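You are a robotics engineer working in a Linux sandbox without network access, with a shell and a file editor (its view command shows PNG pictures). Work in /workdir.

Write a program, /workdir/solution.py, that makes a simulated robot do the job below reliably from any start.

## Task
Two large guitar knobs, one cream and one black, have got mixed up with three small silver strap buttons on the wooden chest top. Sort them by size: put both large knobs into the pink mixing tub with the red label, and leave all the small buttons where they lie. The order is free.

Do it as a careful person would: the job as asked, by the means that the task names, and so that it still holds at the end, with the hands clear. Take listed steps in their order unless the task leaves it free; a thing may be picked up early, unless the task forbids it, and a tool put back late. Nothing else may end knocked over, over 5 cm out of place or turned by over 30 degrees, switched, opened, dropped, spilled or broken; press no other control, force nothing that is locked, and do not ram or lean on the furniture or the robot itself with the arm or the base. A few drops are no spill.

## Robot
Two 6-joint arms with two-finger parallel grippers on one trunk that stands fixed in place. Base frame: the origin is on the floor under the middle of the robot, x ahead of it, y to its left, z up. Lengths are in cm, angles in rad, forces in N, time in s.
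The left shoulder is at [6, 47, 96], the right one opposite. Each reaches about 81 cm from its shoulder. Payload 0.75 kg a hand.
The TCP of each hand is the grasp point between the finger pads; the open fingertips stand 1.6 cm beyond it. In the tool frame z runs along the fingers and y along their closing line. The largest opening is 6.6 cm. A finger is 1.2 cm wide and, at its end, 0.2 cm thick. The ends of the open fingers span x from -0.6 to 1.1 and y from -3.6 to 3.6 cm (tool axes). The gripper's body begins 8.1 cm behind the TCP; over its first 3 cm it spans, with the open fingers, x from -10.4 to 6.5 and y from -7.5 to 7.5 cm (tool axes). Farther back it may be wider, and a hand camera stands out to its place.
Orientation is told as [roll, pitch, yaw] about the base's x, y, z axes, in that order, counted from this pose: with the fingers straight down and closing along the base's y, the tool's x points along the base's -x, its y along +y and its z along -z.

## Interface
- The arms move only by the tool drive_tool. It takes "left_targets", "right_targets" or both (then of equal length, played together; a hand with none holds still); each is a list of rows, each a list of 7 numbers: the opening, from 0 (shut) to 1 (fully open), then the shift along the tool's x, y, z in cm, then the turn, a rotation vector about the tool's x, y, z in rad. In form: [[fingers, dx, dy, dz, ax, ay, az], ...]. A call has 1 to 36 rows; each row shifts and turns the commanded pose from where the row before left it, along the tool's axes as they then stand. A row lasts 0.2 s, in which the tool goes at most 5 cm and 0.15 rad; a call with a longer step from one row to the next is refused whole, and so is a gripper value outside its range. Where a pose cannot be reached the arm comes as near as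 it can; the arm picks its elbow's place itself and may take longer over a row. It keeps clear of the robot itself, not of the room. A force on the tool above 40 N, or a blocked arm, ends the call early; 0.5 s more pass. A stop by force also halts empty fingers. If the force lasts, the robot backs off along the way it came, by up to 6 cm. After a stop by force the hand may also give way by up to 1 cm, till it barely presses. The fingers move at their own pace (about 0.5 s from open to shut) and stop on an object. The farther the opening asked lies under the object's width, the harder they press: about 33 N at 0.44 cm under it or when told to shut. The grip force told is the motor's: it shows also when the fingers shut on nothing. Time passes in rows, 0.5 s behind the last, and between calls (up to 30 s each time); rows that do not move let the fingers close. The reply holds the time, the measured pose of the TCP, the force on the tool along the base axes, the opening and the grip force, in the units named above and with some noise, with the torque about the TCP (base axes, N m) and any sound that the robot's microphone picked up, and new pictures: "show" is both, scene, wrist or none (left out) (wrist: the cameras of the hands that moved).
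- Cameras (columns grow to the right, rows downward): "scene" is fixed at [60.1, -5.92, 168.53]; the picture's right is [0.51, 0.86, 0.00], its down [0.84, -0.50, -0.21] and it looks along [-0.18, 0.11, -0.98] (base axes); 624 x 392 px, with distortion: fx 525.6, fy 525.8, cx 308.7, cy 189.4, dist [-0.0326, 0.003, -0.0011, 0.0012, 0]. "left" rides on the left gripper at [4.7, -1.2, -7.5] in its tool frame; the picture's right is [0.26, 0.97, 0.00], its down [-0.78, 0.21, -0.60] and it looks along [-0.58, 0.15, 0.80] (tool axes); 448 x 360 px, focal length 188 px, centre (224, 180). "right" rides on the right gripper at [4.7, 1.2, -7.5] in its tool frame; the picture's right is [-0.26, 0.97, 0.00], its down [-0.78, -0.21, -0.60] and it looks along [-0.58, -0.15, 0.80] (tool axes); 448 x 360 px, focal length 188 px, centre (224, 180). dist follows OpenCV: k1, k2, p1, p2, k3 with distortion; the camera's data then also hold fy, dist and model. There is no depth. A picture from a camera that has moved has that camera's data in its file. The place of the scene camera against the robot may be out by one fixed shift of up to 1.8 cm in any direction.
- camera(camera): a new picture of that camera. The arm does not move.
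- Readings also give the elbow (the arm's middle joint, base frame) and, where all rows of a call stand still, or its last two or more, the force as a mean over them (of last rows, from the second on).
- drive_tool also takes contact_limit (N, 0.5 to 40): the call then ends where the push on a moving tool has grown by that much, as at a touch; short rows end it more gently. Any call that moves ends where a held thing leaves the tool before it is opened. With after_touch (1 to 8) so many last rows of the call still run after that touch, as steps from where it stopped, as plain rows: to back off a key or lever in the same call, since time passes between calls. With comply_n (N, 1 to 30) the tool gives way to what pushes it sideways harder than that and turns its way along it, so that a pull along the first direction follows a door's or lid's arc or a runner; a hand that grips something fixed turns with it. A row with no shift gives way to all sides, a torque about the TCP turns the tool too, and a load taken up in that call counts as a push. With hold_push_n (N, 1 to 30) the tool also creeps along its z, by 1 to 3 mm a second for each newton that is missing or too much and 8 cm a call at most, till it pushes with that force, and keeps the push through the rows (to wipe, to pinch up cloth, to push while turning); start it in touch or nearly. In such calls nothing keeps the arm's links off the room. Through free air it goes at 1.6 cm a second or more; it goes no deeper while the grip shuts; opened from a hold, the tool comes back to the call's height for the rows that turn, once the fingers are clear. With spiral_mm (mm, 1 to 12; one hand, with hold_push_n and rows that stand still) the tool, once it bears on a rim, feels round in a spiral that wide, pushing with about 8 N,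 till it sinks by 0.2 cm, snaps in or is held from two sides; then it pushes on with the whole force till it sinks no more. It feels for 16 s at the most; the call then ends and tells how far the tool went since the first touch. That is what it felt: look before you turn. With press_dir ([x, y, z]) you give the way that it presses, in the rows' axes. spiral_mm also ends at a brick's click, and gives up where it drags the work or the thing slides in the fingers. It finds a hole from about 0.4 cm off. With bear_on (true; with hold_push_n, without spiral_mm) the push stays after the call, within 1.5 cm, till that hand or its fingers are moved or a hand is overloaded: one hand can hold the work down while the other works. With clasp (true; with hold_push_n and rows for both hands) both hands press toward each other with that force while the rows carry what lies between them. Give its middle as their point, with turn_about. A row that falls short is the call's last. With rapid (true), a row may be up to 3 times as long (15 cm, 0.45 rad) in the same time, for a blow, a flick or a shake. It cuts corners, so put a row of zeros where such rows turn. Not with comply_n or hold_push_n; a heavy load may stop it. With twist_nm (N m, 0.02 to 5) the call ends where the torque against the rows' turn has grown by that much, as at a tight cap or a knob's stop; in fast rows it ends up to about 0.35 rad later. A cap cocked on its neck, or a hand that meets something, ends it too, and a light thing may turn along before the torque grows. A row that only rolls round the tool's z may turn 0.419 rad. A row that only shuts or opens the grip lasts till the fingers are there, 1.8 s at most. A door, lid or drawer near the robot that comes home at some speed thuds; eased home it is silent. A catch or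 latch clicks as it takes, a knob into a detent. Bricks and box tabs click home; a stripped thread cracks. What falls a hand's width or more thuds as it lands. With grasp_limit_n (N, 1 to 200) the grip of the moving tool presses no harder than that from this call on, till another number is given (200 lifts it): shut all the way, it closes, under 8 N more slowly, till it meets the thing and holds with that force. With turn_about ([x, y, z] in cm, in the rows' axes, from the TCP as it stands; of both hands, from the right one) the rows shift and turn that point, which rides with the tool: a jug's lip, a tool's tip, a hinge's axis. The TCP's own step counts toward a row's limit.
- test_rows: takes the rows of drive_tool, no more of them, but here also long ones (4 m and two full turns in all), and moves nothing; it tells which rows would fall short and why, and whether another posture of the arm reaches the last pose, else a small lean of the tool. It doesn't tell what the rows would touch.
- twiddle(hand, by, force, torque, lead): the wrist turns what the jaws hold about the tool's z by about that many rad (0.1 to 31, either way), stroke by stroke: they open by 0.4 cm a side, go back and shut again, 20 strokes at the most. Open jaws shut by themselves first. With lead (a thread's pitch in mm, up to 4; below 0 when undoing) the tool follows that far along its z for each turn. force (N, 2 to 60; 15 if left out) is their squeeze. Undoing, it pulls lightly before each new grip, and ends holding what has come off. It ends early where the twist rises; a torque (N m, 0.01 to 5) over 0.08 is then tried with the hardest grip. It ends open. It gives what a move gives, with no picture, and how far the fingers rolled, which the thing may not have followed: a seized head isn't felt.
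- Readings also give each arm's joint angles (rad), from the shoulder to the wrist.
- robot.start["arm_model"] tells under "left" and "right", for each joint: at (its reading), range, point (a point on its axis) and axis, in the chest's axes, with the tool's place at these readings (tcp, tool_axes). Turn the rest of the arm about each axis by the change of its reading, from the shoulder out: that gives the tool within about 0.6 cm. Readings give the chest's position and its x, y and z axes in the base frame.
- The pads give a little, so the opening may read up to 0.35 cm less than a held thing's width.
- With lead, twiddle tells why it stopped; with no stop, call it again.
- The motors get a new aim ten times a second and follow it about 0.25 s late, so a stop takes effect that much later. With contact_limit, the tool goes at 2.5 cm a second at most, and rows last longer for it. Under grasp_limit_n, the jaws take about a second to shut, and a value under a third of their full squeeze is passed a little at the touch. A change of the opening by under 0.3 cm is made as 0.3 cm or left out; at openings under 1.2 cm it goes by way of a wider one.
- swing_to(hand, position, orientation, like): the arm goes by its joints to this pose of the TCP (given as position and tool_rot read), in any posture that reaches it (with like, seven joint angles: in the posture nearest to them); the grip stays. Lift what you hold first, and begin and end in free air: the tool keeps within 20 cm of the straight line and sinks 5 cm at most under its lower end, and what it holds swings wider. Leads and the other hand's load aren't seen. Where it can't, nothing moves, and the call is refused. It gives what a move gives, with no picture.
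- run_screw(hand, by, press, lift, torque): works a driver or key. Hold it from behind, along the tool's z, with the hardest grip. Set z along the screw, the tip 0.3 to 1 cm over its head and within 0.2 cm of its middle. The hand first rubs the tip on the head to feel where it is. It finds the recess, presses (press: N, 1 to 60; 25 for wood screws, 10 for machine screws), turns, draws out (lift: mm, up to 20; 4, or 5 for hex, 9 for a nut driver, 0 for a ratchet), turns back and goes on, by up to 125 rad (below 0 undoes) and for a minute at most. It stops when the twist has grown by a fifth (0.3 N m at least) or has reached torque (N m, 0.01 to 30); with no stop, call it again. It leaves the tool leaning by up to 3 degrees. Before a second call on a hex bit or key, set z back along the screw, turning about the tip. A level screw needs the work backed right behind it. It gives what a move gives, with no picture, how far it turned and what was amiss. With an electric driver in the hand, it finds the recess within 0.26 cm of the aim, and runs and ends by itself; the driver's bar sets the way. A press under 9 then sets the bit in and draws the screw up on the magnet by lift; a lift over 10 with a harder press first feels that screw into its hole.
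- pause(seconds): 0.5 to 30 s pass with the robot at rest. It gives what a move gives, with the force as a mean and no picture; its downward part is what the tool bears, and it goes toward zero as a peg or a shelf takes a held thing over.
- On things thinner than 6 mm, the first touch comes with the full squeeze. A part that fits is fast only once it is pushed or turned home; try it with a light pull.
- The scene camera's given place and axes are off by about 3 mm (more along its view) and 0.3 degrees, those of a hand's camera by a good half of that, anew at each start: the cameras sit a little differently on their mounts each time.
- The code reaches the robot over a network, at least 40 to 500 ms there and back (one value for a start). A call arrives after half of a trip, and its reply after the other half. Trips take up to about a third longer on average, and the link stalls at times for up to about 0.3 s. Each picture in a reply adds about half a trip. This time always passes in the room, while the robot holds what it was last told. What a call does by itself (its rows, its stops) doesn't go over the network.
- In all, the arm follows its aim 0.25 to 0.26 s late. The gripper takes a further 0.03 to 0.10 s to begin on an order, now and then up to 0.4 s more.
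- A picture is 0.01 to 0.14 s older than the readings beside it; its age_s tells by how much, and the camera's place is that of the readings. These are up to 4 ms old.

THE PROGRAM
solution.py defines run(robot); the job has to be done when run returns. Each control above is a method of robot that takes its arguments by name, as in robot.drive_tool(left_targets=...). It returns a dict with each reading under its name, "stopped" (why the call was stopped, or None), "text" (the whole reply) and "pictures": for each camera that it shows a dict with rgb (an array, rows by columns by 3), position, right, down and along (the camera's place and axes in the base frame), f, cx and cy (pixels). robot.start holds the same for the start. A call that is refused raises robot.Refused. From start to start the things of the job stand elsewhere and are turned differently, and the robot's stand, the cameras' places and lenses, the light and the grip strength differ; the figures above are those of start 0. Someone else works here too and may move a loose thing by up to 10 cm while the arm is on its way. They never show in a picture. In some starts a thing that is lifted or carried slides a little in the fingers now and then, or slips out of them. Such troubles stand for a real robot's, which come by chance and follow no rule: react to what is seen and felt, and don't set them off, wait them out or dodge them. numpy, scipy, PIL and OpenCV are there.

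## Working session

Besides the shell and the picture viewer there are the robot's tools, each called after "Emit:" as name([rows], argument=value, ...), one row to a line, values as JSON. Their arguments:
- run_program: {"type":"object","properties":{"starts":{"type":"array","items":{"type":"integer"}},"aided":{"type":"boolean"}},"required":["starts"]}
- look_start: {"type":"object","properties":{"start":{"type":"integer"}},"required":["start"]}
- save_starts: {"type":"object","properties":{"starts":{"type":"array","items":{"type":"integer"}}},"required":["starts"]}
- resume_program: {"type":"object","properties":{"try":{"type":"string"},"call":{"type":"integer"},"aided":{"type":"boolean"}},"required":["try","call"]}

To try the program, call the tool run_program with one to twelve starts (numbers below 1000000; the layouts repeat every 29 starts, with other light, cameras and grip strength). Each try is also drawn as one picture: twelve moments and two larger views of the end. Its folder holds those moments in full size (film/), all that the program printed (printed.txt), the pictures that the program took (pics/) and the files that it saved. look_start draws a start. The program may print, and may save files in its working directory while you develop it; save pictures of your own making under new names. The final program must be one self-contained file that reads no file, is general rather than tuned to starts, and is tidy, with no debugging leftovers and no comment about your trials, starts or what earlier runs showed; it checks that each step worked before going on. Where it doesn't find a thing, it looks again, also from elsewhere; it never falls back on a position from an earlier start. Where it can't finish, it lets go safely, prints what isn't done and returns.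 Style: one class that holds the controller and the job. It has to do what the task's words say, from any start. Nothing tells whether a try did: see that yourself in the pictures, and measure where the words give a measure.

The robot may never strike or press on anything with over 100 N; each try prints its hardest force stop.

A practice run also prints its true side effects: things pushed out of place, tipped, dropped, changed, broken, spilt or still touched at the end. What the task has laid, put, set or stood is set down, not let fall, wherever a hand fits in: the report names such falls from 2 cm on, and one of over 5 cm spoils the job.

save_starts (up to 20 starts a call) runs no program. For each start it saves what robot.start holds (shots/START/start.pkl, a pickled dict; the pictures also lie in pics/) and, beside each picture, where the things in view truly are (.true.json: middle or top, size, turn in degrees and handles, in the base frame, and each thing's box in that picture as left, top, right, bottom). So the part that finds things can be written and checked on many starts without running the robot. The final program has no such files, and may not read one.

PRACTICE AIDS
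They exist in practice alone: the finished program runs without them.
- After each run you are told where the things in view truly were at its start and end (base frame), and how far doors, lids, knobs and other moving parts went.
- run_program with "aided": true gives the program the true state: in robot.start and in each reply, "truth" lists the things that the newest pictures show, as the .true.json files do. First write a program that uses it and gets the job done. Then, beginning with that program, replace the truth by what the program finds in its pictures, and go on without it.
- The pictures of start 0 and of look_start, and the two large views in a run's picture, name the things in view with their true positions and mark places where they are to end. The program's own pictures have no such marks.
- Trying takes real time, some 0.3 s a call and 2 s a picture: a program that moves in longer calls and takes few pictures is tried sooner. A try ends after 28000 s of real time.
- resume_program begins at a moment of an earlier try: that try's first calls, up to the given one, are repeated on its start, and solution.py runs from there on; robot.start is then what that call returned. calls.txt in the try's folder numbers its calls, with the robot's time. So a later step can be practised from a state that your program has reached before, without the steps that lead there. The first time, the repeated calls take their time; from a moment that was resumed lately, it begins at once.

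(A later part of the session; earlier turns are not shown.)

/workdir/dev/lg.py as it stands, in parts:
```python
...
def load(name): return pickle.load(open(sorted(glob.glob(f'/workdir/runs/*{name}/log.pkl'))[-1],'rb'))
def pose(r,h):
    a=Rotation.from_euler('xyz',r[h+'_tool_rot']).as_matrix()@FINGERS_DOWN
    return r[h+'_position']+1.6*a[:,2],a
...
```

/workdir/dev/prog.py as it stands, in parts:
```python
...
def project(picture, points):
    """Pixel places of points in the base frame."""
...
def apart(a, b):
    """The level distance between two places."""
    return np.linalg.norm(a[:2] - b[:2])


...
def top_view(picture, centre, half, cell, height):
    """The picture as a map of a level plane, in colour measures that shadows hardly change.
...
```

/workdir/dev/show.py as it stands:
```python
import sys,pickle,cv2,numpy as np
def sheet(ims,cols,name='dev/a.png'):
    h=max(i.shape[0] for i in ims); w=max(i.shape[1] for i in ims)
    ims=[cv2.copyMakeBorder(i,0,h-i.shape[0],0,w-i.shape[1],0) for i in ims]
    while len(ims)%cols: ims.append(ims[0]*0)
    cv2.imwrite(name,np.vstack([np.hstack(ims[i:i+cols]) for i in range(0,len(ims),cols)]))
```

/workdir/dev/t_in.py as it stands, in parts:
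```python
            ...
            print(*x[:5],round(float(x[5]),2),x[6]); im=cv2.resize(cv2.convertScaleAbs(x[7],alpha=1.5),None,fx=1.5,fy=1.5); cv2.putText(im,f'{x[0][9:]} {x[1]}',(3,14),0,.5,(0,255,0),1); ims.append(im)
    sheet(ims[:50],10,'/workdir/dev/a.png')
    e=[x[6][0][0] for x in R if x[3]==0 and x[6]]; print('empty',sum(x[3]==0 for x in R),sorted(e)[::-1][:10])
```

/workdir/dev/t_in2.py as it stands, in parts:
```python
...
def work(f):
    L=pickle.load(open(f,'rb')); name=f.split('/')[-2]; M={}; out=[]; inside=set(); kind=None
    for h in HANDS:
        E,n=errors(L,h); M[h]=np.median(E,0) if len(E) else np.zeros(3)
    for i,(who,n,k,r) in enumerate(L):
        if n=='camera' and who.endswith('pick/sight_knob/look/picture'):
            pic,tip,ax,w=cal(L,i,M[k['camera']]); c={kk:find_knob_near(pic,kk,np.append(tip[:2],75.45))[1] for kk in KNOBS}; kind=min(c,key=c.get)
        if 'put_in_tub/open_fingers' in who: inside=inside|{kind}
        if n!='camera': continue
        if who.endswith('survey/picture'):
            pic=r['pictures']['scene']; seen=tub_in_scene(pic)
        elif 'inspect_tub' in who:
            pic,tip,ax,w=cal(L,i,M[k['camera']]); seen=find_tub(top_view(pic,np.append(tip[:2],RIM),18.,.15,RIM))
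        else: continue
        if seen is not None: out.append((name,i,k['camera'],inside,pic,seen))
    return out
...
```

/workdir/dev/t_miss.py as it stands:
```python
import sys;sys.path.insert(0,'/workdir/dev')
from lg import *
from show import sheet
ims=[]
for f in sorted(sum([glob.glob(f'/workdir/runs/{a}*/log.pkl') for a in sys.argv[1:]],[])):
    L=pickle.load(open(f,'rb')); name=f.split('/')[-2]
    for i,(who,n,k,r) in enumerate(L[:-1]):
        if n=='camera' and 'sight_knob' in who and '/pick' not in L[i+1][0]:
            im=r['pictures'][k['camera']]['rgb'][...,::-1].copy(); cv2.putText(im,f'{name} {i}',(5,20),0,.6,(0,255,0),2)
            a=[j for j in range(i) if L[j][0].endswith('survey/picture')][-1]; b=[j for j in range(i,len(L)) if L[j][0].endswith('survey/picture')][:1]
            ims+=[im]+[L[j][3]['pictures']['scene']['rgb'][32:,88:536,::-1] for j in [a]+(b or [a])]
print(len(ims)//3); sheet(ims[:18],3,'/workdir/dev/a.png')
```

Emit:
run_program(starts=[126,127,128,129,130,131,132,133,134,135])

```text
start 126: the program ran to its end; ended at 249 s after 138 calls; force stops 0; side effects: none; picture: runs/021_start126/film.png
truly, at the start (base frame, cm): cream volume knob middle [46.1, -2.5, 75.7], turned 64.0 degrees; stained mixing tub middle [52.2, -14.3, 80.8], turned 98.0 degrees; black volume knob middle [49.0, 8.4, 75.7], turned 17.0 degrees; chrome strap button middle [39.7, 11.3, 75.6], turned 13.0 degrees; chrome strap button middle [55.9, 6.5, 75.6], turned -96.0 degrees; chrome strap button middle [37.0, -2.1, 75.6], turned 17.0 degrees; yellow sanding sponge middle [37.0, -25.0, 76.3]; tack cloth middle [42.0, 27.1, 75.2], its own corners [[29.5, 35.4, 75.1], [33.8, 14.2, 75.1], [54.7, 19.1, 75.3], [50.3,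 39.6, 75.1]], 95% lying open; shop radio tuning knob middle [65.1, -4.9, 80.6], turned to 0.0 degrees (shut 0.0, open 270.0); red wiping rag middle [70.0, 18.5, 116.3], its own corners [[68.7, 28.5, 106.4], [69.0, 9.3, 106.6], [70.9, 9.4, 106.8], [70.5, 28.1, 107.1]], 8% lying open; shop radio volume knob middle [65.1, -0.2, 80.6], turned to 0.0 degrees (shut 0.0, open 270.0)
truly, at the end (base frame, cm): cream volume knob middle [51.9, -14.1, 76.8], turned 4.0 degrees; stained mixing tub middle [52.2, -14.3, 80.8], turned 98.0 degrees; black volume knob middle [51.4, -16.1, 76.1], turned 13.0 degrees; chrome strap button middle [39.7, 11.3, 75.6], turned 13.0 degrees; chrome strap button middle [55.9, 6.5, 75.6], turned -96.0 degrees; chrome strap button middle [37.0, -2.1, 75.6], turned 17.0 degrees; yellow sanding sponge middle [37.0, -25.0, 76.3]; tack cloth middle [42.0, 27.1, 75.2], its own corners [[29.5, 35.4, 75.1], [33.8, 14.2, 75.1], [54.7, 19.1, 75.3], [50.3, 39.6, 75.1]], 95% lying open; red wiping rag middle [70.0, 18.5, 116.3], its own corners [[68.7, 28.5, 106.4], [69.0, 9.3, 106.6], [70.9, 9.4, 106.8], [70.5, 28.1, 107.1]], 8% lying open
truly, parts that move: shop radio tuning knob turns from 0 (shut) to 270 (open) degrees: 0 at the start, 0 to 0 on the way, 0 at the end; shop radio volume knob turns from 0 (shut) to 270 (open) degrees: 0 at the start, 0 to 0 on the way, 0 at the end; top template chest drawer slides from 0 (shut) to 393 (open) mm: 0 at the start, 0 to 0 on the way, 0 at the end; second template chest drawer slides from 0 (shut) to 393 (open) mm: 0 at the start, 0 to 0 on the way, 0 at the end; third template chest drawer slides from 0 (shut) to 393 (open) mm: 0 at the start, 0 to 0 on the way, 0 at the end
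Setback: the right hand doesn't see the cream knob
The cream knob is in the tub.
The black knob is in the tub.

start 127: the program ran to its end; ended at 333 s after 187 calls; force stops 0; side effects: none; picture: runs/021_start127/film.png
truly, at the start (base frame, cm): cream volume knob middle [52.3, -1.1, 75.7], turned -162.0 degrees; stained mixing tub middle [54.1, -14.6, 80.8], turned 25.0 degrees; black volume knob middle [55.8, 10.9, 75.7], turned -71.0 degrees; chrome strap button middle [44.7, 10.9, 75.6], turned -12.0 degrees; chrome strap button middle [60.0, 5.4, 75.6], turned -113.0 degrees; chrome strap button middle [34.5, 1.2, 75.6], turned -118.0 degrees; yellow sanding sponge middle [37.0, -20.0, 76.3]; tack cloth middle [42.0, 32.1, 75.2], its own corners [[29.5, 40.4, 75.1], [33.8, 19.2, 75.1], [54.7, 24.1, 75.3], [50.3, 44.6, 75.1]], 95% lying open; red wiping rag middle [70.0, 23.5, 116.3], its own corners [[68.7, 33.5, 106.4], [69.0, 14.3, 106.6], [70.9, 14.4, 106.8], [70.5, 33.1, 107.1]], 8% lying open; shop radio volume knob middle [65.1, 4.8, 80.6], turned to 0.0 degrees (shut 0.0, open 270.0); top template chest drawer middle [44.4, 7.0, 64.7], slid to 0.0 (shut 0.0, open 39.3); shop radio tuning knob middle [65.1, 0.1, 80.6], turned to 0.0 degrees (shut 0.0, open 270.0); shop radio middle [70.2, 10.0, 84.6], turned -90.0 degrees
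truly, at the end (base frame, cm): cream volume knob middle [53.5, -15.4, 76.1], turned 175.0 degrees; stained mixing tub middle [54.3, -14.6, 80.8], turned 25.0 degrees; black volume knob middle [52.2, -13.9, 76.8], turned -174.0 degrees; chrome strap button middle [44.7, 10.9, 75.6], turned -12.0 degrees; chrome strap button middle [60.0, 5.4, 75.6], turned -113.0 degrees; chrome strap button middle [34.5, 1.2, 75.6], turned -118.0 degrees; tack cloth middle [42.0, 32.1, 75.2], its own corners [[29.5, 40.4, 75.1], [33.8, 19.2, 75.1], [54.7, 24.1, 75.3], [50.3, 44.6, 75.1]], 95% lying open; yellow sanding sponge middle [37.0, -20.0, 76.3]; red wiping rag middle [70.0, 23.5, 116.3], its own corners [[68.7, 33.5, 106.4], [69.0, 14.3, 106.6], [70.9, 14.4, 106.8], [70.5, 33.1, 107.1]], 8% lying open
truly, parts that move: shop radio volume knob turns from 0 (shut) to 270 (open) degrees: 0 at the start, 0 to 0 on the way, 0 at the end; top template chest drawer slides from 0 (shut) to 393 (open) mm: 0 at the start, 0 to 0 on the way, 0 at the end; shop radio tuning knob turns from 0 (shut) to 270 (open) degrees: 0 at the start, 0 to 0 on the way, 0 at the end; second template chest drawer slides from 0 (shut) to 393 (open) mm: 0 at the start, 0 to 0 on the way, 0 at the end; third template chest drawer slides from 0 (shut) to 393 (open) mm: 0 at the start, 0 to 0 on the way, 0 at the end
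Setback: stopped in row 5 (right hand): the held thing left the tool; the commanded pose is now the measured one
Setback: stopped in row 5 (right hand): the held thing left the tool; the commanded pose is now the measured one
Setback: the right hand doesn't see the cream knob
Setback: stopped in row 6 (left hand): the held thing left the tool; the commanded pose is now the measured one
The cream knob is in the tub.
The black knob is in the tub.

start 128: the program ran to its end; ended at 228 s after 161 calls; force stops 0; side effects: none; picture: runs/021_start128/film.png
truly, at the start (base frame, cm): cream volume knob middle [53.0, 0.0, 75.7], turned -142.0 degrees; stained mixing tub middle [57.3, -9.8, 80.8], turned 113.0 degrees; black volume knob middle [55.3, 16.6, 75.7], turned -174.0 degrees; chrome strap button middle [47.1, 9.9, 75.6], turned 45.0 degrees; chrome strap button middle [68.5, 1.2, 75.6], turned -133.0 degrees; chrome strap button middle [41.4, 2.2, 75.6], turned 162.0 degrees; yellow sanding sponge middle [42.0, -20.0, 76.3]; tack cloth middle [47.0, 32.1, 75.2], its own corners [[34.5, 40.4, 75.1], [38.8, 19.2, 75.1], [59.7, 24.1, 75.3], [55.3, 44.6, 75.1]], 95% lying open; top template chest drawer middle [49.4, 7.0, 64.7], slid to 0.0 (shut 0.0, open 39.3); red wiping rag middle [75.0, 23.5, 116.3], its own corners [[73.6, 33.5, 106.4], [74.0, 14.3, 106.6], [75.9, 14.4, 106.8], [75.5, 33.2, 107.1]], 8% lying open
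truly, at the end (base frame, cm): cream volume knob middle [55.7, -9.0, 76.1], turned -133.0 degrees; stained mixing tub middle [57.6, -9.6, 80.8], turned 113.0 degrees; black volume knob middle [58.2, -10.0, 76.1], turned -155.0 degrees; chrome strap button middle [47.1, 9.9, 75.6], turned 45.0 degrees; chrome strap button middle [68.5, 1.2, 75.6], turned -133.0 degrees; chrome strap button middle [41.4, 2.2, 75.6], turned 162.0 degrees; tack cloth middle [47.0, 32.1, 75.2], its own corners [[34.5, 40.4, 75.1], [38.8, 19.2, 75.1], [59.7, 24.1, 75.3], [55.3, 44.6, 75.1]], 95% lying open; yellow sanding sponge middle [42.0, -20.0, 76.3]; red wiping rag middle [75.0, 23.5, 116.3], its own corners [[73.6, 33.5, 106.4], [74.0, 14.3, 106.6], [75.9, 14.4, 106.8], [75.5, 33.2, 107.1]], 8% lying open
truly, parts that move: top template chest drawer slides from 0 (shut) to 393 (open) mm: 0 at the start, 0 to 0 on the way, 0 at the end; shop radio tuning knob turns from 0 (shut) to 270 (open) degrees: 0 at the start, 0 to 0 on the way, 0 at the end; shop radio volume knob turns from 0 (shut) to 270 (open) degrees: 0 at the start, 0 to 0 on the way, 0 at the end; second template chest drawer slides from 0 (shut) to 393 (open) mm: 0 at the start, 0 to 0 on the way, 0 at the end; third template chest drawer slides from 0 (shut) to 393 (open) mm: 0 at the start, 0 to 0 on the way, 0 at the end
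Setback: stopped in row 1 (left hand): the held thing left the tool; the commanded pose is now the measured one
Setback: stopped in row 7 (right hand): the held thing left the tool; the commanded pose is now the measured one
The cream knob is in the tub.
The black knob is in the tub.

start 129: the program ran to its end; ended at 210 s after 158 calls; force stops 0; side effects: none; picture: runs/021_start129/film.png
truly, at the start (base frame, cm): cream volume knob middle [47.7, -1.6, 75.7], turned -105.0 degrees; stained mixing tub middle [55.6, -14.3, 80.8], turned 16.0 degrees; black volume knob middle [60.0, 15.9, 75.7], turned -169.0 degrees; chrome strap button middle [43.5, 13.4, 75.6], turned 99.0 degrees; chrome strap button middle [63.4, 1.0, 75.6], turned 121.0 degrees; chrome strap button middle [44.4, -5.7, 75.6], turned -124.0 degrees; yellow sanding sponge middle [37.0, -20.0, 76.3]; tack cloth middle [42.0, 32.1, 75.2], its own corners [[29.5, 40.4, 75.1], [33.8, 19.2, 75.1], [54.7, 24.1, 75.3], [50.3, 44.6, 75.1]], 95% lying open
truly, at the end (base frame, cm): cream volume knob middle [57.8, -14.4, 76.3], turned -39.0 degrees; stained mixing tub middle [55.5, -14.0, 80.8], turned 17.0 degrees; black volume knob middle [55.7, -13.4, 76.4], turned 156.0 degrees; chrome strap button middle [43.5, 13.4, 75.6], turned 99.0 degrees; chrome strap button middle [63.4, 1.0, 75.6], turned 121.0 degrees; chrome strap button middle [44.2, -6.3, 75.6], turned -127.0 degrees; tack cloth middle [42.0, 32.1, 75.2], its own corners [[29.5, 40.4, 75.1], [33.8, 19.2, 75.1], [54.7, 24.1, 75.3], [50.3, 44.6, 75.1]], 95% lying open; yellow sanding sponge middle [37.0, -20.0, 76.3]; red wiping rag middle [70.0, 23.5, 116.3], its own corners [[68.6, 33.5, 106.4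], [69.0, 14.3, 106.6], [70.9, 14.4, 106.8], [70.5, 33.2, 107.1]], 8% lying open
truly, parts that move: shop radio tuning knob turns from 0 (shut) to 270 (open) degrees: 0 at the start, 0 to 0 on the way, 0 at the end; shop radio volume knob turns from 0 (shut) to 270 (open) degrees: 0 at the start, 0 to 0 on the way, 0 at the end; top template chest drawer slides from 0 (shut) to 393 (open) mm: 0 at the start, 0 to 0 on the way, 0 at the end; second template chest drawer slides from 0 (shut) to 393 (open) mm: 0 at the start, 0 to 0 on the way, 0 at the end; third template chest drawer slides from 0 (shut) to 393 (open) mm: 0 at the start, 0 to 0 on the way, 0 at the end
Setback: stopped in row 4 (right hand): the held thing left the tool; the commanded pose is now the measured one
The cream knob is in the tub.
The black knob is in the tub.

start 130: the program ran to its end; ended at 266 s after 175 calls; force stops 0; side effects: none; picture: runs/021_start130/film.png
truly, at the start (base frame, cm): cream volume knob middle [45.8, 6.1, 75.7], turned 34.0 degrees; stained mixing tub middle [53.1, -10.4, 80.8], turned -5.0 degrees; black volume knob middle [47.3, 17.1, 75.7], turned -79.0 degrees; chrome strap button middle [43.1, 18.4, 75.6], turned -35.0 degrees; chrome strap button middle [58.0, 10.6, 75.6], turned -44.0 degrees; chrome strap button middle [34.0, 0.9, 75.6], turned -148.0 degrees; yellow sanding sponge middle [37.0, -15.0, 76.3]; tack cloth middle [42.0, 37.1, 75.2], its own corners [[29.5, 45.4, 75.1], [33.8, 24.2, 75.1], [54.7, 29.1, 75.3], [50.3, 49.6, 75.1]], 95% lying open; red wiping rag middle [70.0, 28.5, 116.3], its own corners [[68.7, 38.5, 106.4], [69.0, 19.3, 106.6], [70.9, 19.4, 106.8], [70.5, 38.1, 107.1]], 8% lying open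; shop radio volume knob middle [65.1, 9.8, 80.6], turned to 0.0 degrees (shut 0.0, open 270.0)
truly, at the end (base frame, cm): cream volume knob middle [54.9, -11.3, 76.3], turned 174.0 degrees; stained mixing tub middle [53.1, -10.4, 80.8], turned -5.0 degrees; black volume knob middle [51.8, -8.6, 76.1], turned -152.0 degrees; chrome strap button middle [43.1, 18.4, 75.6], turned -35.0 degrees; chrome strap button middle [58.0, 10.6, 75.6], turned -44.0 degrees; chrome strap button middle [34.0, 0.9, 75.6], turned -148.0 degrees; tack cloth middle [42.0, 37.1, 75.2], its own corners [[29.5, 45.4, 75.1], [33.8, 24.2, 75.1], [54.7, 29.1, 75.3], [50.3, 49.6, 75.1]], 95% lying open; yellow sanding sponge middle [37.0, -15.0, 76.3]
truly, parts that move: shop radio volume knob turns from 0 (shut) to 270 (open) degrees: 0 at the start, 0 to 0 on the way, 0 at the end; shop radio tuning knob turns from 0 (shut) to 270 (open) degrees: 0 at the start, 0 to 0 on the way, 0 at the end; top template chest drawer slides from 0 (shut) to 393 (open) mm: 0 at the start, 0 to 0 on the way, 0 at the end; second template chest drawer slides from 0 (shut) to 393 (open) mm: 0 at the start, 0 to 0 on the way, 0 at the end; third template chest drawer slides from 0 (shut) to 393 (open) mm: 0 at the start, 0 to 0 on the way, 0 at the end
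Setback: stopped in row 5 (right hand): the held thing left the tool; the commanded pose is now the measured one
Setback: stopped in row 3 (right hand): the held thing left the tool; the commanded pose is now the measured one
Setback: stopped in row 5 (right hand): the held thing left the tool; the commanded pose is now the measured one
The cream knob is in the tub.
The black knob is in the tub.

start 131: the program ran to its end; ended at 154 s after 108 calls; force stops 0; side effects: none; picture: runs/021_start131/film.png
truly, at the start (base frame, cm): cream volume knob middle [47.8, 0.3, 75.7], turned -121.0 degrees; stained mixing tub middle [51.3, -10.2, 80.8], turned -73.0 degrees; black volume knob middle [47.5, 15.9, 75.7], turned -157.0 degrees; chrome strap button middle [37.6, 13.4, 75.6], turned 117.0 degrees; chrome strap button middle [60.5, 4.7, 75.6], turned -171.0 degrees; chrome strap button middle [38.4, -0.5, 75.6], turned 107.0 degrees; yellow sanding sponge middle [37.0, -20.0, 76.3]; tack cloth middle [42.0, 32.1, 75.2], its own corners [[29.5, 40.4, 75.1], [33.8, 19.2, 75.1], [54.7, 24.1, 75.3], [50.3, 44.6, 75.1]], 95% lying open; shop radio volume knob middle [65.1, 4.8, 80.6], turned to 0.0 degrees (shut 0.0, open 270.0); top template chest drawer middle [44.4, 7.0, 64.7], slid to 0.0 (shut 0.0, open 39.3); shop radio tuning knob middle [65.1, 0.1, 80.6], turned to 0.0 degrees (shut 0.0, open 270.0); shop radio middle [70.2, 10.0, 84.6], turned -90.0 degrees
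truly, at the end (base frame, cm): cream volume knob middle [52.4, -9.5, 76.1], turned -54.0 degrees; stained mixing tub middle [51.1, -10.3, 80.8], turned -73.0 degrees; black volume knob middle [50.2, -8.1, 76.4], turned 127.0 degrees; chrome strap button middle [37.6, 13.4, 75.6], turned 117.0 degrees; chrome strap button middle [60.5, 4.7, 75.6], turned -171.0 degrees; chrome strap button middle [38.4, -0.5, 75.6], turned 107.0 degrees; tack cloth middle [42.0, 32.1, 75.2], its own corners [[29.5, 40.4, 75.1], [33.8, 19.2, 75.1], [54.7, 24.1, 75.3], [50.3, 44.6, 75.1]], 95% lying open; yellow sanding sponge middle [37.0, -20.0, 76.3]
truly, parts that move: shop radio volume knob turns from 0 (shut) to 270 (open) degrees: 0 at the start, 0 to 0 on the way, 0 at the end; top template chest drawer slides from 0 (shut) to 393 (open) mm: 0 at the start, 0 to 0 on the way, 0 at the end; shop radio tuning knob turns from 0 (shut) to 270 (open) degrees: 0 at the start, 0 to 0 on the way, 0 at the end; second template chest drawer slides from 0 (shut) to 393 (open) mm: 0 at the start, 0 to 0 on the way, 0 at the end; third template chest drawer slides from 0 (shut) to 393 (open) mm: 0 at the start, 0 to 0 on the way, 0 at the end
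Setback: the left hand doesn't see the black knob
The cream knob is in the tub.
The black knob is in the tub.

start 132: the program ran to its end; ended at 211 s after 157 calls; force stops 0; side effects: none; picture: runs/021_start132/film.png
truly, at the start (base frame, cm): cream volume knob middle [52.4, 3.9, 75.7], turned 15.0 degrees; stained mixing tub middle [55.7, -5.9, 80.8], turned -121.0 degrees; black volume knob middle [45.4, 21.1, 75.7], turned -39.0 degrees; chrome strap button middle [41.1, 11.4, 75.6], turned 139.0 degrees; chrome strap button middle [60.5, 9.7, 75.6], turned -28.0 degrees; chrome strap button middle [33.7, 7.3, 75.6], turned 134.0 degrees; yellow sanding sponge middle [37.0, -15.0, 76.3]; tack cloth middle [42.0, 37.1, 75.2], its own corners [[29.5, 45.4, 75.1], [33.8, 24.2, 75.1], [54.7, 29.1, 75.3], [50.3, 49.6, 75.1]], 95% lying open; shop radio volume knob middle [65.1, 9.8, 80.6], turned to 0.0 degrees (shut 0.0, open 270.0); top template chest drawer middle [44.4, 12.0, 64.7], slid to 0.0 (shut 0.0, open 39.3); shop radio tuning knob middle [65.1, 5.1, 80.6], turned to 0.0 degrees (shut 0.0, open 270.0); shop radio middle [70.2, 15.0, 84.6], turned -90.0 degrees
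truly, at the end (base frame, cm): cream volume knob middle [57.5, -4.6, 76.1], turned 0.0 degrees; stained mixing tub middle [55.7, -5.9, 80.8], turned -121.0 degrees; black volume knob middle [55.7, -6.0, 76.1], turned 0.0 degrees; chrome strap button middle [41.1, 11.4, 75.6], turned 139.0 degrees; chrome strap button middle [60.5, 9.7, 75.6], turned -28.0 degrees; chrome strap button middle [33.7, 7.3, 75.6], turned 134.0 degrees; tack cloth middle [42.0, 37.1, 75.2], its own corners [[29.5, 45.4, 75.1], [33.8, 24.2, 75.1], [54.7, 29.1, 75.3], [50.3, 49.6, 75.1]], 95% lying open; yellow sanding sponge middle [37.0, -15.0, 76.3]
truly, parts that move: shop radio volume knob turns from 0 (shut) to 270 (open) degrees: 0 at the start, 0 to 0 on the way, 0 at the end; top template chest drawer slides from 0 (shut) to 393 (open) mm: 0 at the start, 0 to 0 on the way, 0 at the end; shop radio tuning knob turns from 0 (shut) to 270 (open) degrees: 0 at the start, 0 to 0 on the way, 0 at the end; second template chest drawer slides from 0 (shut) to 393 (open) mm: 0 at the start, 0 to 0 on the way, 0 at the end; third template chest drawer slides from 0 (shut) to 393 (open) mm: 0 at the start, 0 to 0 on the way, 0 at the end
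Setback: the right hand doesn't see the black knob
The cream knob is in the tub.
The black knob is in the tub.

start 133: the program ran to its end; ended at 182 s after 123 calls; force stops 0; side effects: none; picture: runs/021_start133/film.png
truly, at the start (base frame, cm): cream volume knob middle [52.4, 4.3, 75.7], turned -9.0 degrees; stained mixing tub middle [55.1, -14.2, 80.8], turned -117.0 degrees; black volume knob middle [51.1, 13.3, 75.7], turned -51.0 degrees; chrome strap button middle [39.2, 14.0, 75.6], turned 160.0 degrees; chrome strap button middle [57.6, -0.9, 75.6], turned -34.0 degrees; chrome strap button middle [43.8, 0.0, 75.6], turned -156.0 degrees; yellow sanding sponge middle [37.0, -20.0, 76.3]; tack cloth middle [42.0, 32.1, 75.2], its own corners [[29.5, 40.4, 75.1], [33.8, 19.2, 75.1], [54.7, 24.1, 75.3], [50.3, 44.6, 75.1]], 95% lying open; shop radio volume knob middle [65.1, 4.8, 80.6], turned to 0.0 degrees (shut 0.0, open 270.0); shop radio tuning knob middle [65.1, 0.1, 80.6], turned to 0.0 degrees (shut 0.0, open 270.0); shop radio middle [70.2, 10.0, 84.6], turned -90.0 degrees
truly, at the end (base frame, cm): cream volume knob middle [55.1, -14.0, 76.1], turned -20.0 degrees; stained mixing tub middle [55.1, -14.3, 80.8], turned -117.0 degrees; black volume knob middle [52.8, -15.5, 76.3], turned -81.0 degrees; chrome strap button middle [39.2, 14.0, 75.6], turned 160.0 degrees; chrome strap button middle [57.6, -0.9, 75.6], turned -34.0 degrees; chrome strap button middle [43.8, 0.0, 75.6], turned -156.0 degrees; tack cloth middle [42.0, 32.1, 75.2], its own corners [[29.5, 40.4, 75.1], [33.8, 19.2, 75.1], [54.7, 24.1, 75.3], [50.3, 44.6, 75.1]], 95% lying open; yellow sanding sponge middle [37.0, -20.0, 76.3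]
truly, parts that move: shop radio volume knob turns from 0 (shut) to 270 (open) degrees: 0 at the start, 0 to 0 on the way, 0 at the end; shop radio tuning knob turns from 0 (shut) to 270 (open) degrees: 0 at the start, 0 to 0 on the way, 0 at the end
The cream knob is in the tub.
The black knob is in the tub.

start 134: the program ran to its end; ended at 275 s after 211 calls; force stops 0; side effects: none; picture: runs/021_start134/film.png
truly, at the start (base frame, cm): cream volume knob middle [49.2, 7.1, 75.7], turned -7.0 degrees; stained mixing tub middle [59.3, -2.5, 80.8], turned 12.0 degrees; black volume knob middle [62.8, 18.3, 75.7], turned 118.0 degrees; chrome strap button middle [47.2, 14.0, 75.6], turned -154.0 degrees; chrome strap button middle [67.8, 1.5, 75.6], turned 158.0 degrees; chrome strap button middle [46.7, 0.6, 75.6], turned -3.0 degrees; yellow sanding sponge middle [42.0, -15.0, 76.3]; tack cloth middle [47.0, 37.1, 75.2], its own corners [[34.5, 45.4, 75.1], [38.8, 24.2, 75.1], [59.7, 29.1, 75.3], [55.3, 49.6, 75.1]], 95% lying open
truly, at the end (base frame, cm): cream volume knob middle [60.7, -1.1, 76.1], turned -7.0 degrees; stained mixing tub middle [59.2, -2.6, 80.8], turned 12.0 degrees; black volume knob middle [58.4, -0.9, 76.3], turned 0.0 degrees; chrome strap button middle [47.2, 14.0, 75.6], turned -154.0 degrees; chrome strap button middle [67.8, 1.5, 75.6], turned 158.0 degrees; chrome strap button middle [46.7, 0.6, 75.6], turned -3.0 degrees; tack cloth middle [47.0, 37.1, 75.2], its own corners [[34.5, 45.4, 75.1], [38.8, 24.2, 75.1], [59.7, 29.1, 75.3], [55.3, 49.6, 75.1]], 95% lying open; yellow sanding sponge middle [42.0, -15.0, 76.3]
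truly, parts that move: shop radio tuning knob turns from 0 (shut) to 270 (open) degrees: 0 at the start, 0 to 0 on the way, 0 at the end; top template chest drawer slides from 0 (shut) to 393 (open) mm: 0 at the start, 0 to 0 on the way, 0 at the end; shop radio volume knob turns from 0 (shut) to 270 (open) degrees: 0 at the start, 0 to 0 on the way, 0 at the end; second template chest drawer slides from 0 (shut) to 393 (open) mm: 0 at the start, 0 to 0 on the way, 0 at the end; third template chest drawer slides from 0 (shut) to 393 (open) mm: 0 at the start, 0 to 0 on the way, 0 at the end
Setback: stopped in row 7 (left hand): the held thing left the tool; the commanded pose is now the measured one
Setback: the left hand doesn't see the black knob
Setback: stopped in row 7 (right hand): the held thing left the tool; the commanded pose is now the measured one
The cream knob is in the tub.
The black knob is in the tub.

start 135: the program ran to its end; ended at 231 s after 166 calls; force stops 0; side effects: none; picture: runs/021_start135/film.png
truly, at the start (base frame, cm): cream volume knob middle [51.9, 10.1, 75.7], turned 5.0 degrees; stained mixing tub middle [56.9, -3.0, 80.8], turned -21.0 degrees; black volume knob middle [56.3, 12.9, 75.7], turned 69.0 degrees; chrome strap button middle [49.4, 16.4, 75.6], turned 44.0 degrees; chrome strap button middle [60.8, 5.8, 75.6], turned -113.0 degrees; chrome strap button middle [36.1, 4.4, 75.6], turned -142.0 degrees; yellow sanding sponge middle [37.0, -15.0, 76.3]; red wiping rag middle [70.0, 28.5, 116.3], its own corners [[68.7, 38.5, 106.4], [69.0, 19.3, 106.6], [70.9, 19.4, 106.8], [70.5, 38.1, 107.1]], 8% lying open; tack cloth middle [42.0, 37.1, 75.2], its own corners [[29.5, 45.4, 75.1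], [33.8, 24.2, 75.1], [54.7, 29.1, 75.3], [50.3, 49.6, 75.1]], 95% lying open
truly, at the end (base frame, cm): cream volume knob middle [58.4, -1.7, 76.1], turned -3.0 degrees; stained mixing tub middle [56.8, -3.1, 80.8], turned -21.0 degrees; black volume knob middle [55.4, -3.9, 76.1], turned 28.0 degrees; chrome strap button middle [49.4, 16.4, 75.6], turned 44.0 degrees; chrome strap button middle [60.8, 5.8, 75.6], turned -113.0 degrees; chrome strap button middle [36.1, 4.4, 75.6], turned -142.0 degrees; tack cloth middle [42.0, 37.1, 75.2], its own corners [[29.5, 45.4, 75.1], [33.8, 24.2, 75.1], [54.7, 29.1, 75.3], [50.3, 49.6, 75.1]], 95% lying open; red wiping rag middle [70.0, 28.5, 116.3], its own corners [[68.7, 38.5, 106.4], [69.0, 19.3, 106.6], [70.9, 19.4, 106.8], [70.5, 38.1, 107.1]], 8% lying open; yellow sanding sponge middle [37.0, -15.0, 76.3]
truly, parts that move: shop radio volume knob turns from 0 (shut) to 270 (open) degrees: 0 at the start, 0 to 0 on the way, 0 at the end; shop radio tuning knob turns from 0 (shut) to 270 (open) degrees: 0 at the start, 0 to 0 on the way, 0 at the end; top template chest drawer slides from 0 (shut) to 393 (open) mm: 0 at the start, 0 to 0 on the way, 0 at the end; second template chest drawer slides from 0 (shut) to 393 (open) mm: 0 at the start, 0 to 0 on the way, 0 at the end; third template chest drawer slides from 0 (shut) to 393 (open) mm: 0 at the start, 0 to 0 on the way, 0 at the end
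The cream knob is in the tub.
The black knob is in the tub.
```

```bash
cd /workdir; cat > dev/t_slip.py <<'E'
import sys;sys.path.insert(0,'/workdir/dev')
from lg import *
for f in sorted(sum([glob.glob(f'/workdir/runs/{a}*/log.pkl') for a in sys.argv[1:]],[])):
    L=pickle.load(open(f,'rb')); name=f.split('/')[-2]
    for i,(who,n,k,r) in enumerate(L):
        if n=='drive_tool' and who.endswith('pick/bear_down/drive'):
            h='left' if 'left_targets' in k else 'right'; t0,ax=pose(r,h); o=f"{name} {i} {h[0]} lean{np.degrees(np.arcsin(ax[2,0])):.0f} w{r[h+'_gripper_width']} f{r[h+'_gripper_force']}:"
            for w2,n2,k2,r2 in L[i+1:]:
                if n2!='drive_tool': continue
                if 'open_fingers' in w2: o+=' OK '+w2.split('/')[-3]; break
                if r2['stopped']:
                    t,_=pose(r2,h); o+=f" LOST {w2.split('/')[-4]}/{w2.split('/')[-3]} {r2['stopped'][11:17]} z{t[2]-75:.1f} d{apart(t,t0):.1f} t+{r2['t']-r['t']:.1f} w{r2[h+'_gripper_width']}"; o+=' thud' if 'thud' in r2['text'] else ''; break
                o+=f" {r2[h+'_gripper_width']}"
            print(o)
E
python3 dev/t_slip.py 016 021 | cut -c5-170
```

```text
start116 20 r lean23 w2.42 f8.9: 2.42 LOST put_in_tub/carry row 12 z17.6 d7.9 t+6.3 w0.0 thud
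start116 43 r lean22 w2.31 f8.4: 2.34 2.31 2.31 2.31 OK put_in_tub
start116 104 l lean20 w2.34 f8.4: 2.31 LOST set_down/carry row 7  z4.5 d14.7 t+5.0 w0.0
start116 128 l lean20 w2.27 f7.9: 2.27 2.27 2.27 2.27 2.27 2.27 OK leave_top
start116 184 l lean20 w2.24 f8.8: 2.27 2.24 2.24 2.24 OK put_in_tub
start117 21 r lean20 w2.41 f7.9: 2.41 2.41 2.41 2.41 OK put_in_tub
start117 57 r lean37 w2.35 f8.9: LOST lift/move row 5  z2.8 d3.1 t+2.4 w0.0
start117 79 r lean38 w2.35 f8.2: 2.3 2.3 2.3 2.3 OK put_in_tub
start118 21 r lean28 w2.41 f8.9: 2.39 LOST put_in_tub/carry row 5  z10.3 d7.6 t+4.6 w0.0
start118 45 r lean20 w2.39 f8.8: 2.39 2.36 2.34 2.34 2.34 2.34 OK put_in_tub
start118 94 l lean20 w2.41 f9.0: 2.45 2.34 2.34 2.32 2.34 2.34 2.36 OK leave_top
start118 123 r lean20 w2.41 f7.3: 2.43 2.41 2.41 2.41 2.41 OK put_in_tub
start119 20 l lean33 w2.31 f8.2: 2.33 2.33 2.33 2.33 2.33 2.33 2.31 OK leave_top
start119 49 r lean20 w2.42 f8.3: 2.42 2.42 2.42 2.42 2.42 OK put_in_tub
start119 104 l lean36 w2.31 f8.6: LOST lift/move row 5  z3.2 d3.1 t+2.8 w0.0
start119 128 l lean30 w2.33 f8.9: 2.33 2.33 2.33 2.33 2.33 2.33 2.33 OK leave_top
start119 157 r lean20 w2.42 f8.3: 2.42 2.42 2.42 2.42 2.42 2.42 OK put_in_tub
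start120 26 r lean38 w2.3 f9.0: 2.3 2.3 2.3 2.3 2.3 OK put_in_tub
start120 62 l lean19 w2.48 f8.9: 2.48 2.48 2.48 2.48 2.48 2.48 OK leave_top
start120 90 r lean23 w2.44 f9.2: 2.44 2.44 2.44 2.44 OK put_in_tub
start121 33 r lean35 w2.35 f8.7: 2.35 2.35 2.35 2.35 OK put_in_tub
start121 68 l lean20 w2.41 f8.2: 2.45 2.45 2.45 2.45 2.45 2.45 OK leave_top
start121 96 r lean20 w2.35 f9.1: 2.35 2.35 2.35 2.35 OK put_in_tub
start122 20 r lean27 w2.36 f8.3: 2.38 2.38 2.38 2.38 2.38 OK put_in_tub
start122 56 l lean23 w2.36 f8.1: LOST lift/move row 5  z3.3 d2.2 t+2.7 w0.0
start122 80 l lean22 w2.4 f8.2: 2.38 LOST set_down/carry row 7  z4.5 d10.6 t+4.9 w0.0
start122 104 r lean22 w2.4 f8.4: 2.4 2.4 2.4 2.4 2.4 OK put_in_tub
start123 20 l lean20 w2.48 f7.8: 2.48 2.48 2.48 2.48 OK put_in_tub
start123 82 l lean20 w2.42 f8.1: 2.45 2.45 2.45 2.45 2.45 OK put_in_tub
start124 20 r lean20 w2.44 f7.6: 2.43 LOST put_in_tub/carry row 8  z15.8 d9.5 t+4.9 w1.09
start124 43 r lean19 w2.44 f9.5: 2.43 LOST put_in_tub/carry row 16 z15.7 d4.5 t+6.9 w0.0 thud
start124 65 r lean38 w2.39 f9.6: LOST lift/move row 5  z3.1 d3.4 t+2.8 w0.0
start124 88 r lean33 w2.43 f8.8: 2.44 2.35 2.34 2.34 2.34 2.34 2.34 OK put_in_tub
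start124 126 r lean38 w1.44 f8.8: 1.45 OK leave_top
start124 138 r lean38 w1.46 f9.3: 1.47 OK leave_top
start124 150 r lean38 w1.45 f8.2: 1.46 1.46 1.46 1.46 1.46 1.46 OK put_in_tub
start125 51 r lean20 w2.42 f9.5: 2.42 2.42 2.42 2.42 OK put_in_tub
start125 86 l lean18 w2.37 f8.5: 2.39 2.39 2.39 2.37 2.37 2.37 OK leave_top
start125 114 r lean20 w2.44 f8.3: 2.47 2.47 2.47 2.47 OK put_in_tub
start126 35 r lean38 w2.4 f8.0: 2.36 2.32 2.32 2.32 2.32 OK put_in_tub
start126 74 l lean38 w2.36 f8.3: 2.32 2.32 2.32 2.32 2.32 2.32 2.32 OK leave_top
start126 104 r lean20 w2.4 f8.5: 2.44 2.44 2.44 2.44 2.44 OK put_in_tub
start127 20 r lean33 w2.38 f9.9: LOST lift/move row 5  z3.4 d2.5 t+3.2 w0.0
start127 42 r lean25 w2.42 f9.8: LOST lift/move row 5  z3.6 d2.1 t+3.5 w0.0
start127 79 r lean27 w2.32 f9.2: 2.28 2.28 2.28 2.28 2.28 2.28 OK put_in_tub
start127 116 l lean20 w2.32 f8.6: 2.36 LOST set_down/carry row 6  z4.4 d13.1 t+5.1 w0.0
start127 148 r lean38 w2.38 f9.3: 2.4 2.42 2.3 2.24 2.24 2.24 2.24 OK put_in_tub
start128 20 r lean35 w2.37 f8.7: 2.37 2.37 2.37 2.37 2.37 OK put_in_tub
start128 57 l lean20 w2.42 f7.9: 2.47 LOST set_down/carry row 1  z3.8 d1.6 t+3.1 w0.0
start128 81 l lean20 w2.39 f8.7: 2.42 2.42 2.42 2.39 2.39 2.39 OK leave_top
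start128 109 r lean25 w2.26 f9.1: 2.24 LOST put_in_tub/carry row 7  z13.7 d10.5 t+5.0 w0.03
start128 141 r lean17 w2.26 f8.6: 2.26 2.26 2.26 2.26 2.26 2.26 2.26 OK put_in_tub
start129 20 r lean20 w2.3 f8.2: 2.3 LOST put_in_tub/carry row 4  z8.5 d6.6 t+4.1 w0.06
start129 44 r lean20 w1.46 f8.4: 1.46 OK leave_top
start129 70 r lean20 w1.46 f8.9: 1.46 1.46 1.46 1.46 1.46 1.46 OK put_in_tub
start129 107 l lean23 w2.38 f8.2: 2.38 2.38 2.38 2.38 2.38 2.38 2.38 OK leave_top
start129 136 r lean20 w2.38 f8.3: 2.38 2.38 2.38 2.38 2.38 OK put_in_tub
start130 20 r lean35 w2.34 f8.8: LOST lift/move row 5  z3.3 d3.5 t+2.8 w0.0
start130 43 r lean28 w2.43 f9.7: 2.43 2.43 2.43 2.43 2.43 OK put_in_tub
start130 79 l lean20 w2.37 f9.8: 2.37 2.37 2.37 2.37 2.37 2.37 OK leave_top
start130 107 r lean22 w2.46 f8.6: 2.4 LOST put_in_tub/carry row 3  z8.4 d5.9 t+4.5 w0.0
start130 132 r lean23 w2.43 f8.5: LOST lift/move row 5  z3.5 d2.1 t+2.5 w0.54
start130 156 r lean20 w2.37 f7.8: 2.37 2.37 2.37 2.37 2.37 2.37 OK put_in_tub
start131 20 r lean32 w2.27 f8.5: 2.27 2.27 2.27 2.27 OK put_in_tub
start131 72 r lean30 w2.27 f9.0: 2.3 2.3 2.3 2.3 OK put_in_tub
start132 32 l lean17 w2.39 f7.5: 2.39 2.39 2.39 2.39 2.39 2.39 OK leave_top
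start132 75 r lean30 w2.42 f8.9: 2.42 2.42 2.42 2.42 OK put_in_tub
start132 110 l lean25 w2.36 f9.3: 2.36 2.36 2.36 2.36 2.36 2.36 2.36 OK leave_top
start132 139 r lean22 w2.42 f9.9: 2.42 2.42 2.42 2.42 2.42 OK put_in_tub
start133 20 r lean38 w2.4 f9.1: 2.42 2.42 2.42 2.42 2.42 2.42 OK put_in_tub
start133 57 l lean20 w2.42 f8.8: 2.44 2.44 2.44 2.44 2.44 2.44 2.42 OK leave_top
start133 86 r lean20 w2.42 f7.9: 2.42 2.42 2.42 2.42 2.42 OK put_in_tub
start134 45 r lean38 w2.34 f9.1: 2.34 2.34 2.34 2.34 2.34 OK put_in_tub
start134 82 l lean22 w2.43 f8.7: 2.46 LOST set_down/carry row 7  z4.3 d17.1 t+4.8 w0.0
start134 120 l lean20 w2.43 f8.4: 2.43 2.43 2.43 2.43 2.43 2.43 2.43 OK leave_top
start134 149 r lean20 w2.4 f8.7: 2.4 LOST put_in_tub/carry row 7  z10.2 d6.5 t+4.7 w0.0
start134 173 r lean20 w2.37 f8.7: 2.37 2.34 2.34 2.34 OK put_in_tub
start135 32 l lean20 w2.36 f9.3: 2.38 2.38 2.37 2.37 2.37 2.38 2.38 OK leave_top
start135 61 r lean23 w2.45 f9.1: 2.47 2.46 2.46 2.46 2.46 OK put_in_tub
start135 98 l lean20 w2.4 f7.5: 2.41 2.4 2.4 2.4 2.4 2.4 2.4 OK leave_top
start135 127 r lean20 w2.38 f10.2: 2.39 2.39 2.39 2.39 2.39 OK put_in_tub
```

```bash
cd /workdir; python3 - <<'E'
import sys;sys.path.insert(0,'/workdir/dev')
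from lg import *
from show import sheet
L=load('021_start129'); ims=[]
for i,(who,n,k,r) in enumerate(L):
    if n=='camera' and (k['camera']=='scene' or 'sight_knob' in who):
        pic=r['pictures'][k['camera']]
        if k['camera']=='scene':
            if 'survey' not in who: continue
            v=top_view(pic,(48,-4),12,0.08,75.45); px=project(pic,np.dstack([v.xy,np.full(v.xy.shape[:2],v.height)])).astype('f')
            im=cv2.remap(pic['rgb'][...,::-1].copy(),px,None,1)
        else: im=pic['rgb'][10:310,74:374,::-1].copy()
        cv2.putText(im,str(i),(5,20),0,.6,(0,255,0),2); ims.append(im)
sheet(ims[:30],6,'/workdir/dev/a.png')
E
```

```text
(no output)
```

View /workdir/dev/a.png

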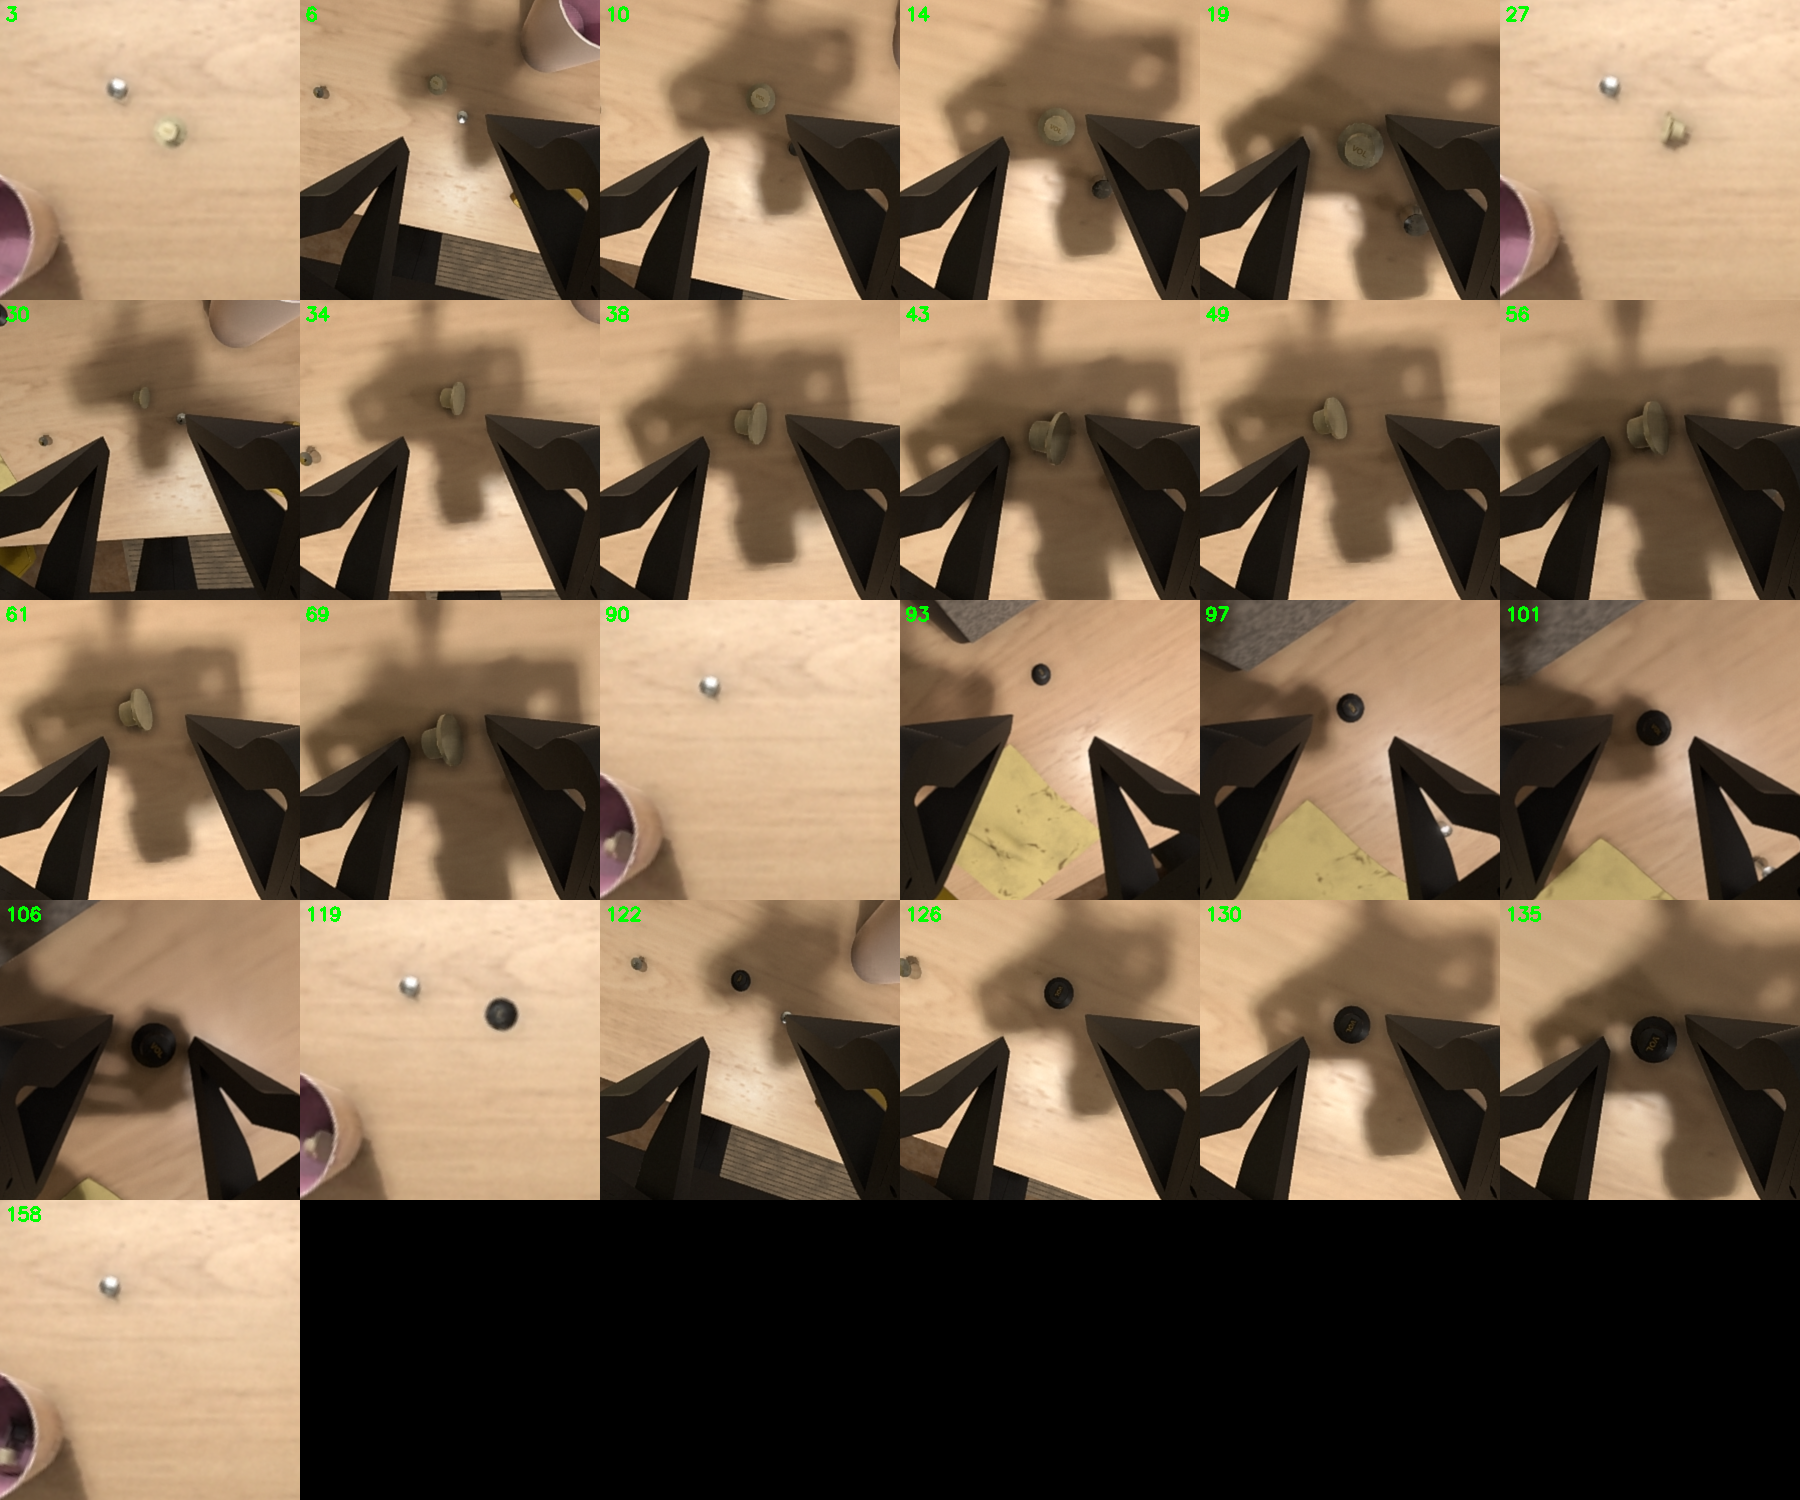

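```bash
cd /workdir; python3 dev/t_miss.py 021
```

```text
5
```

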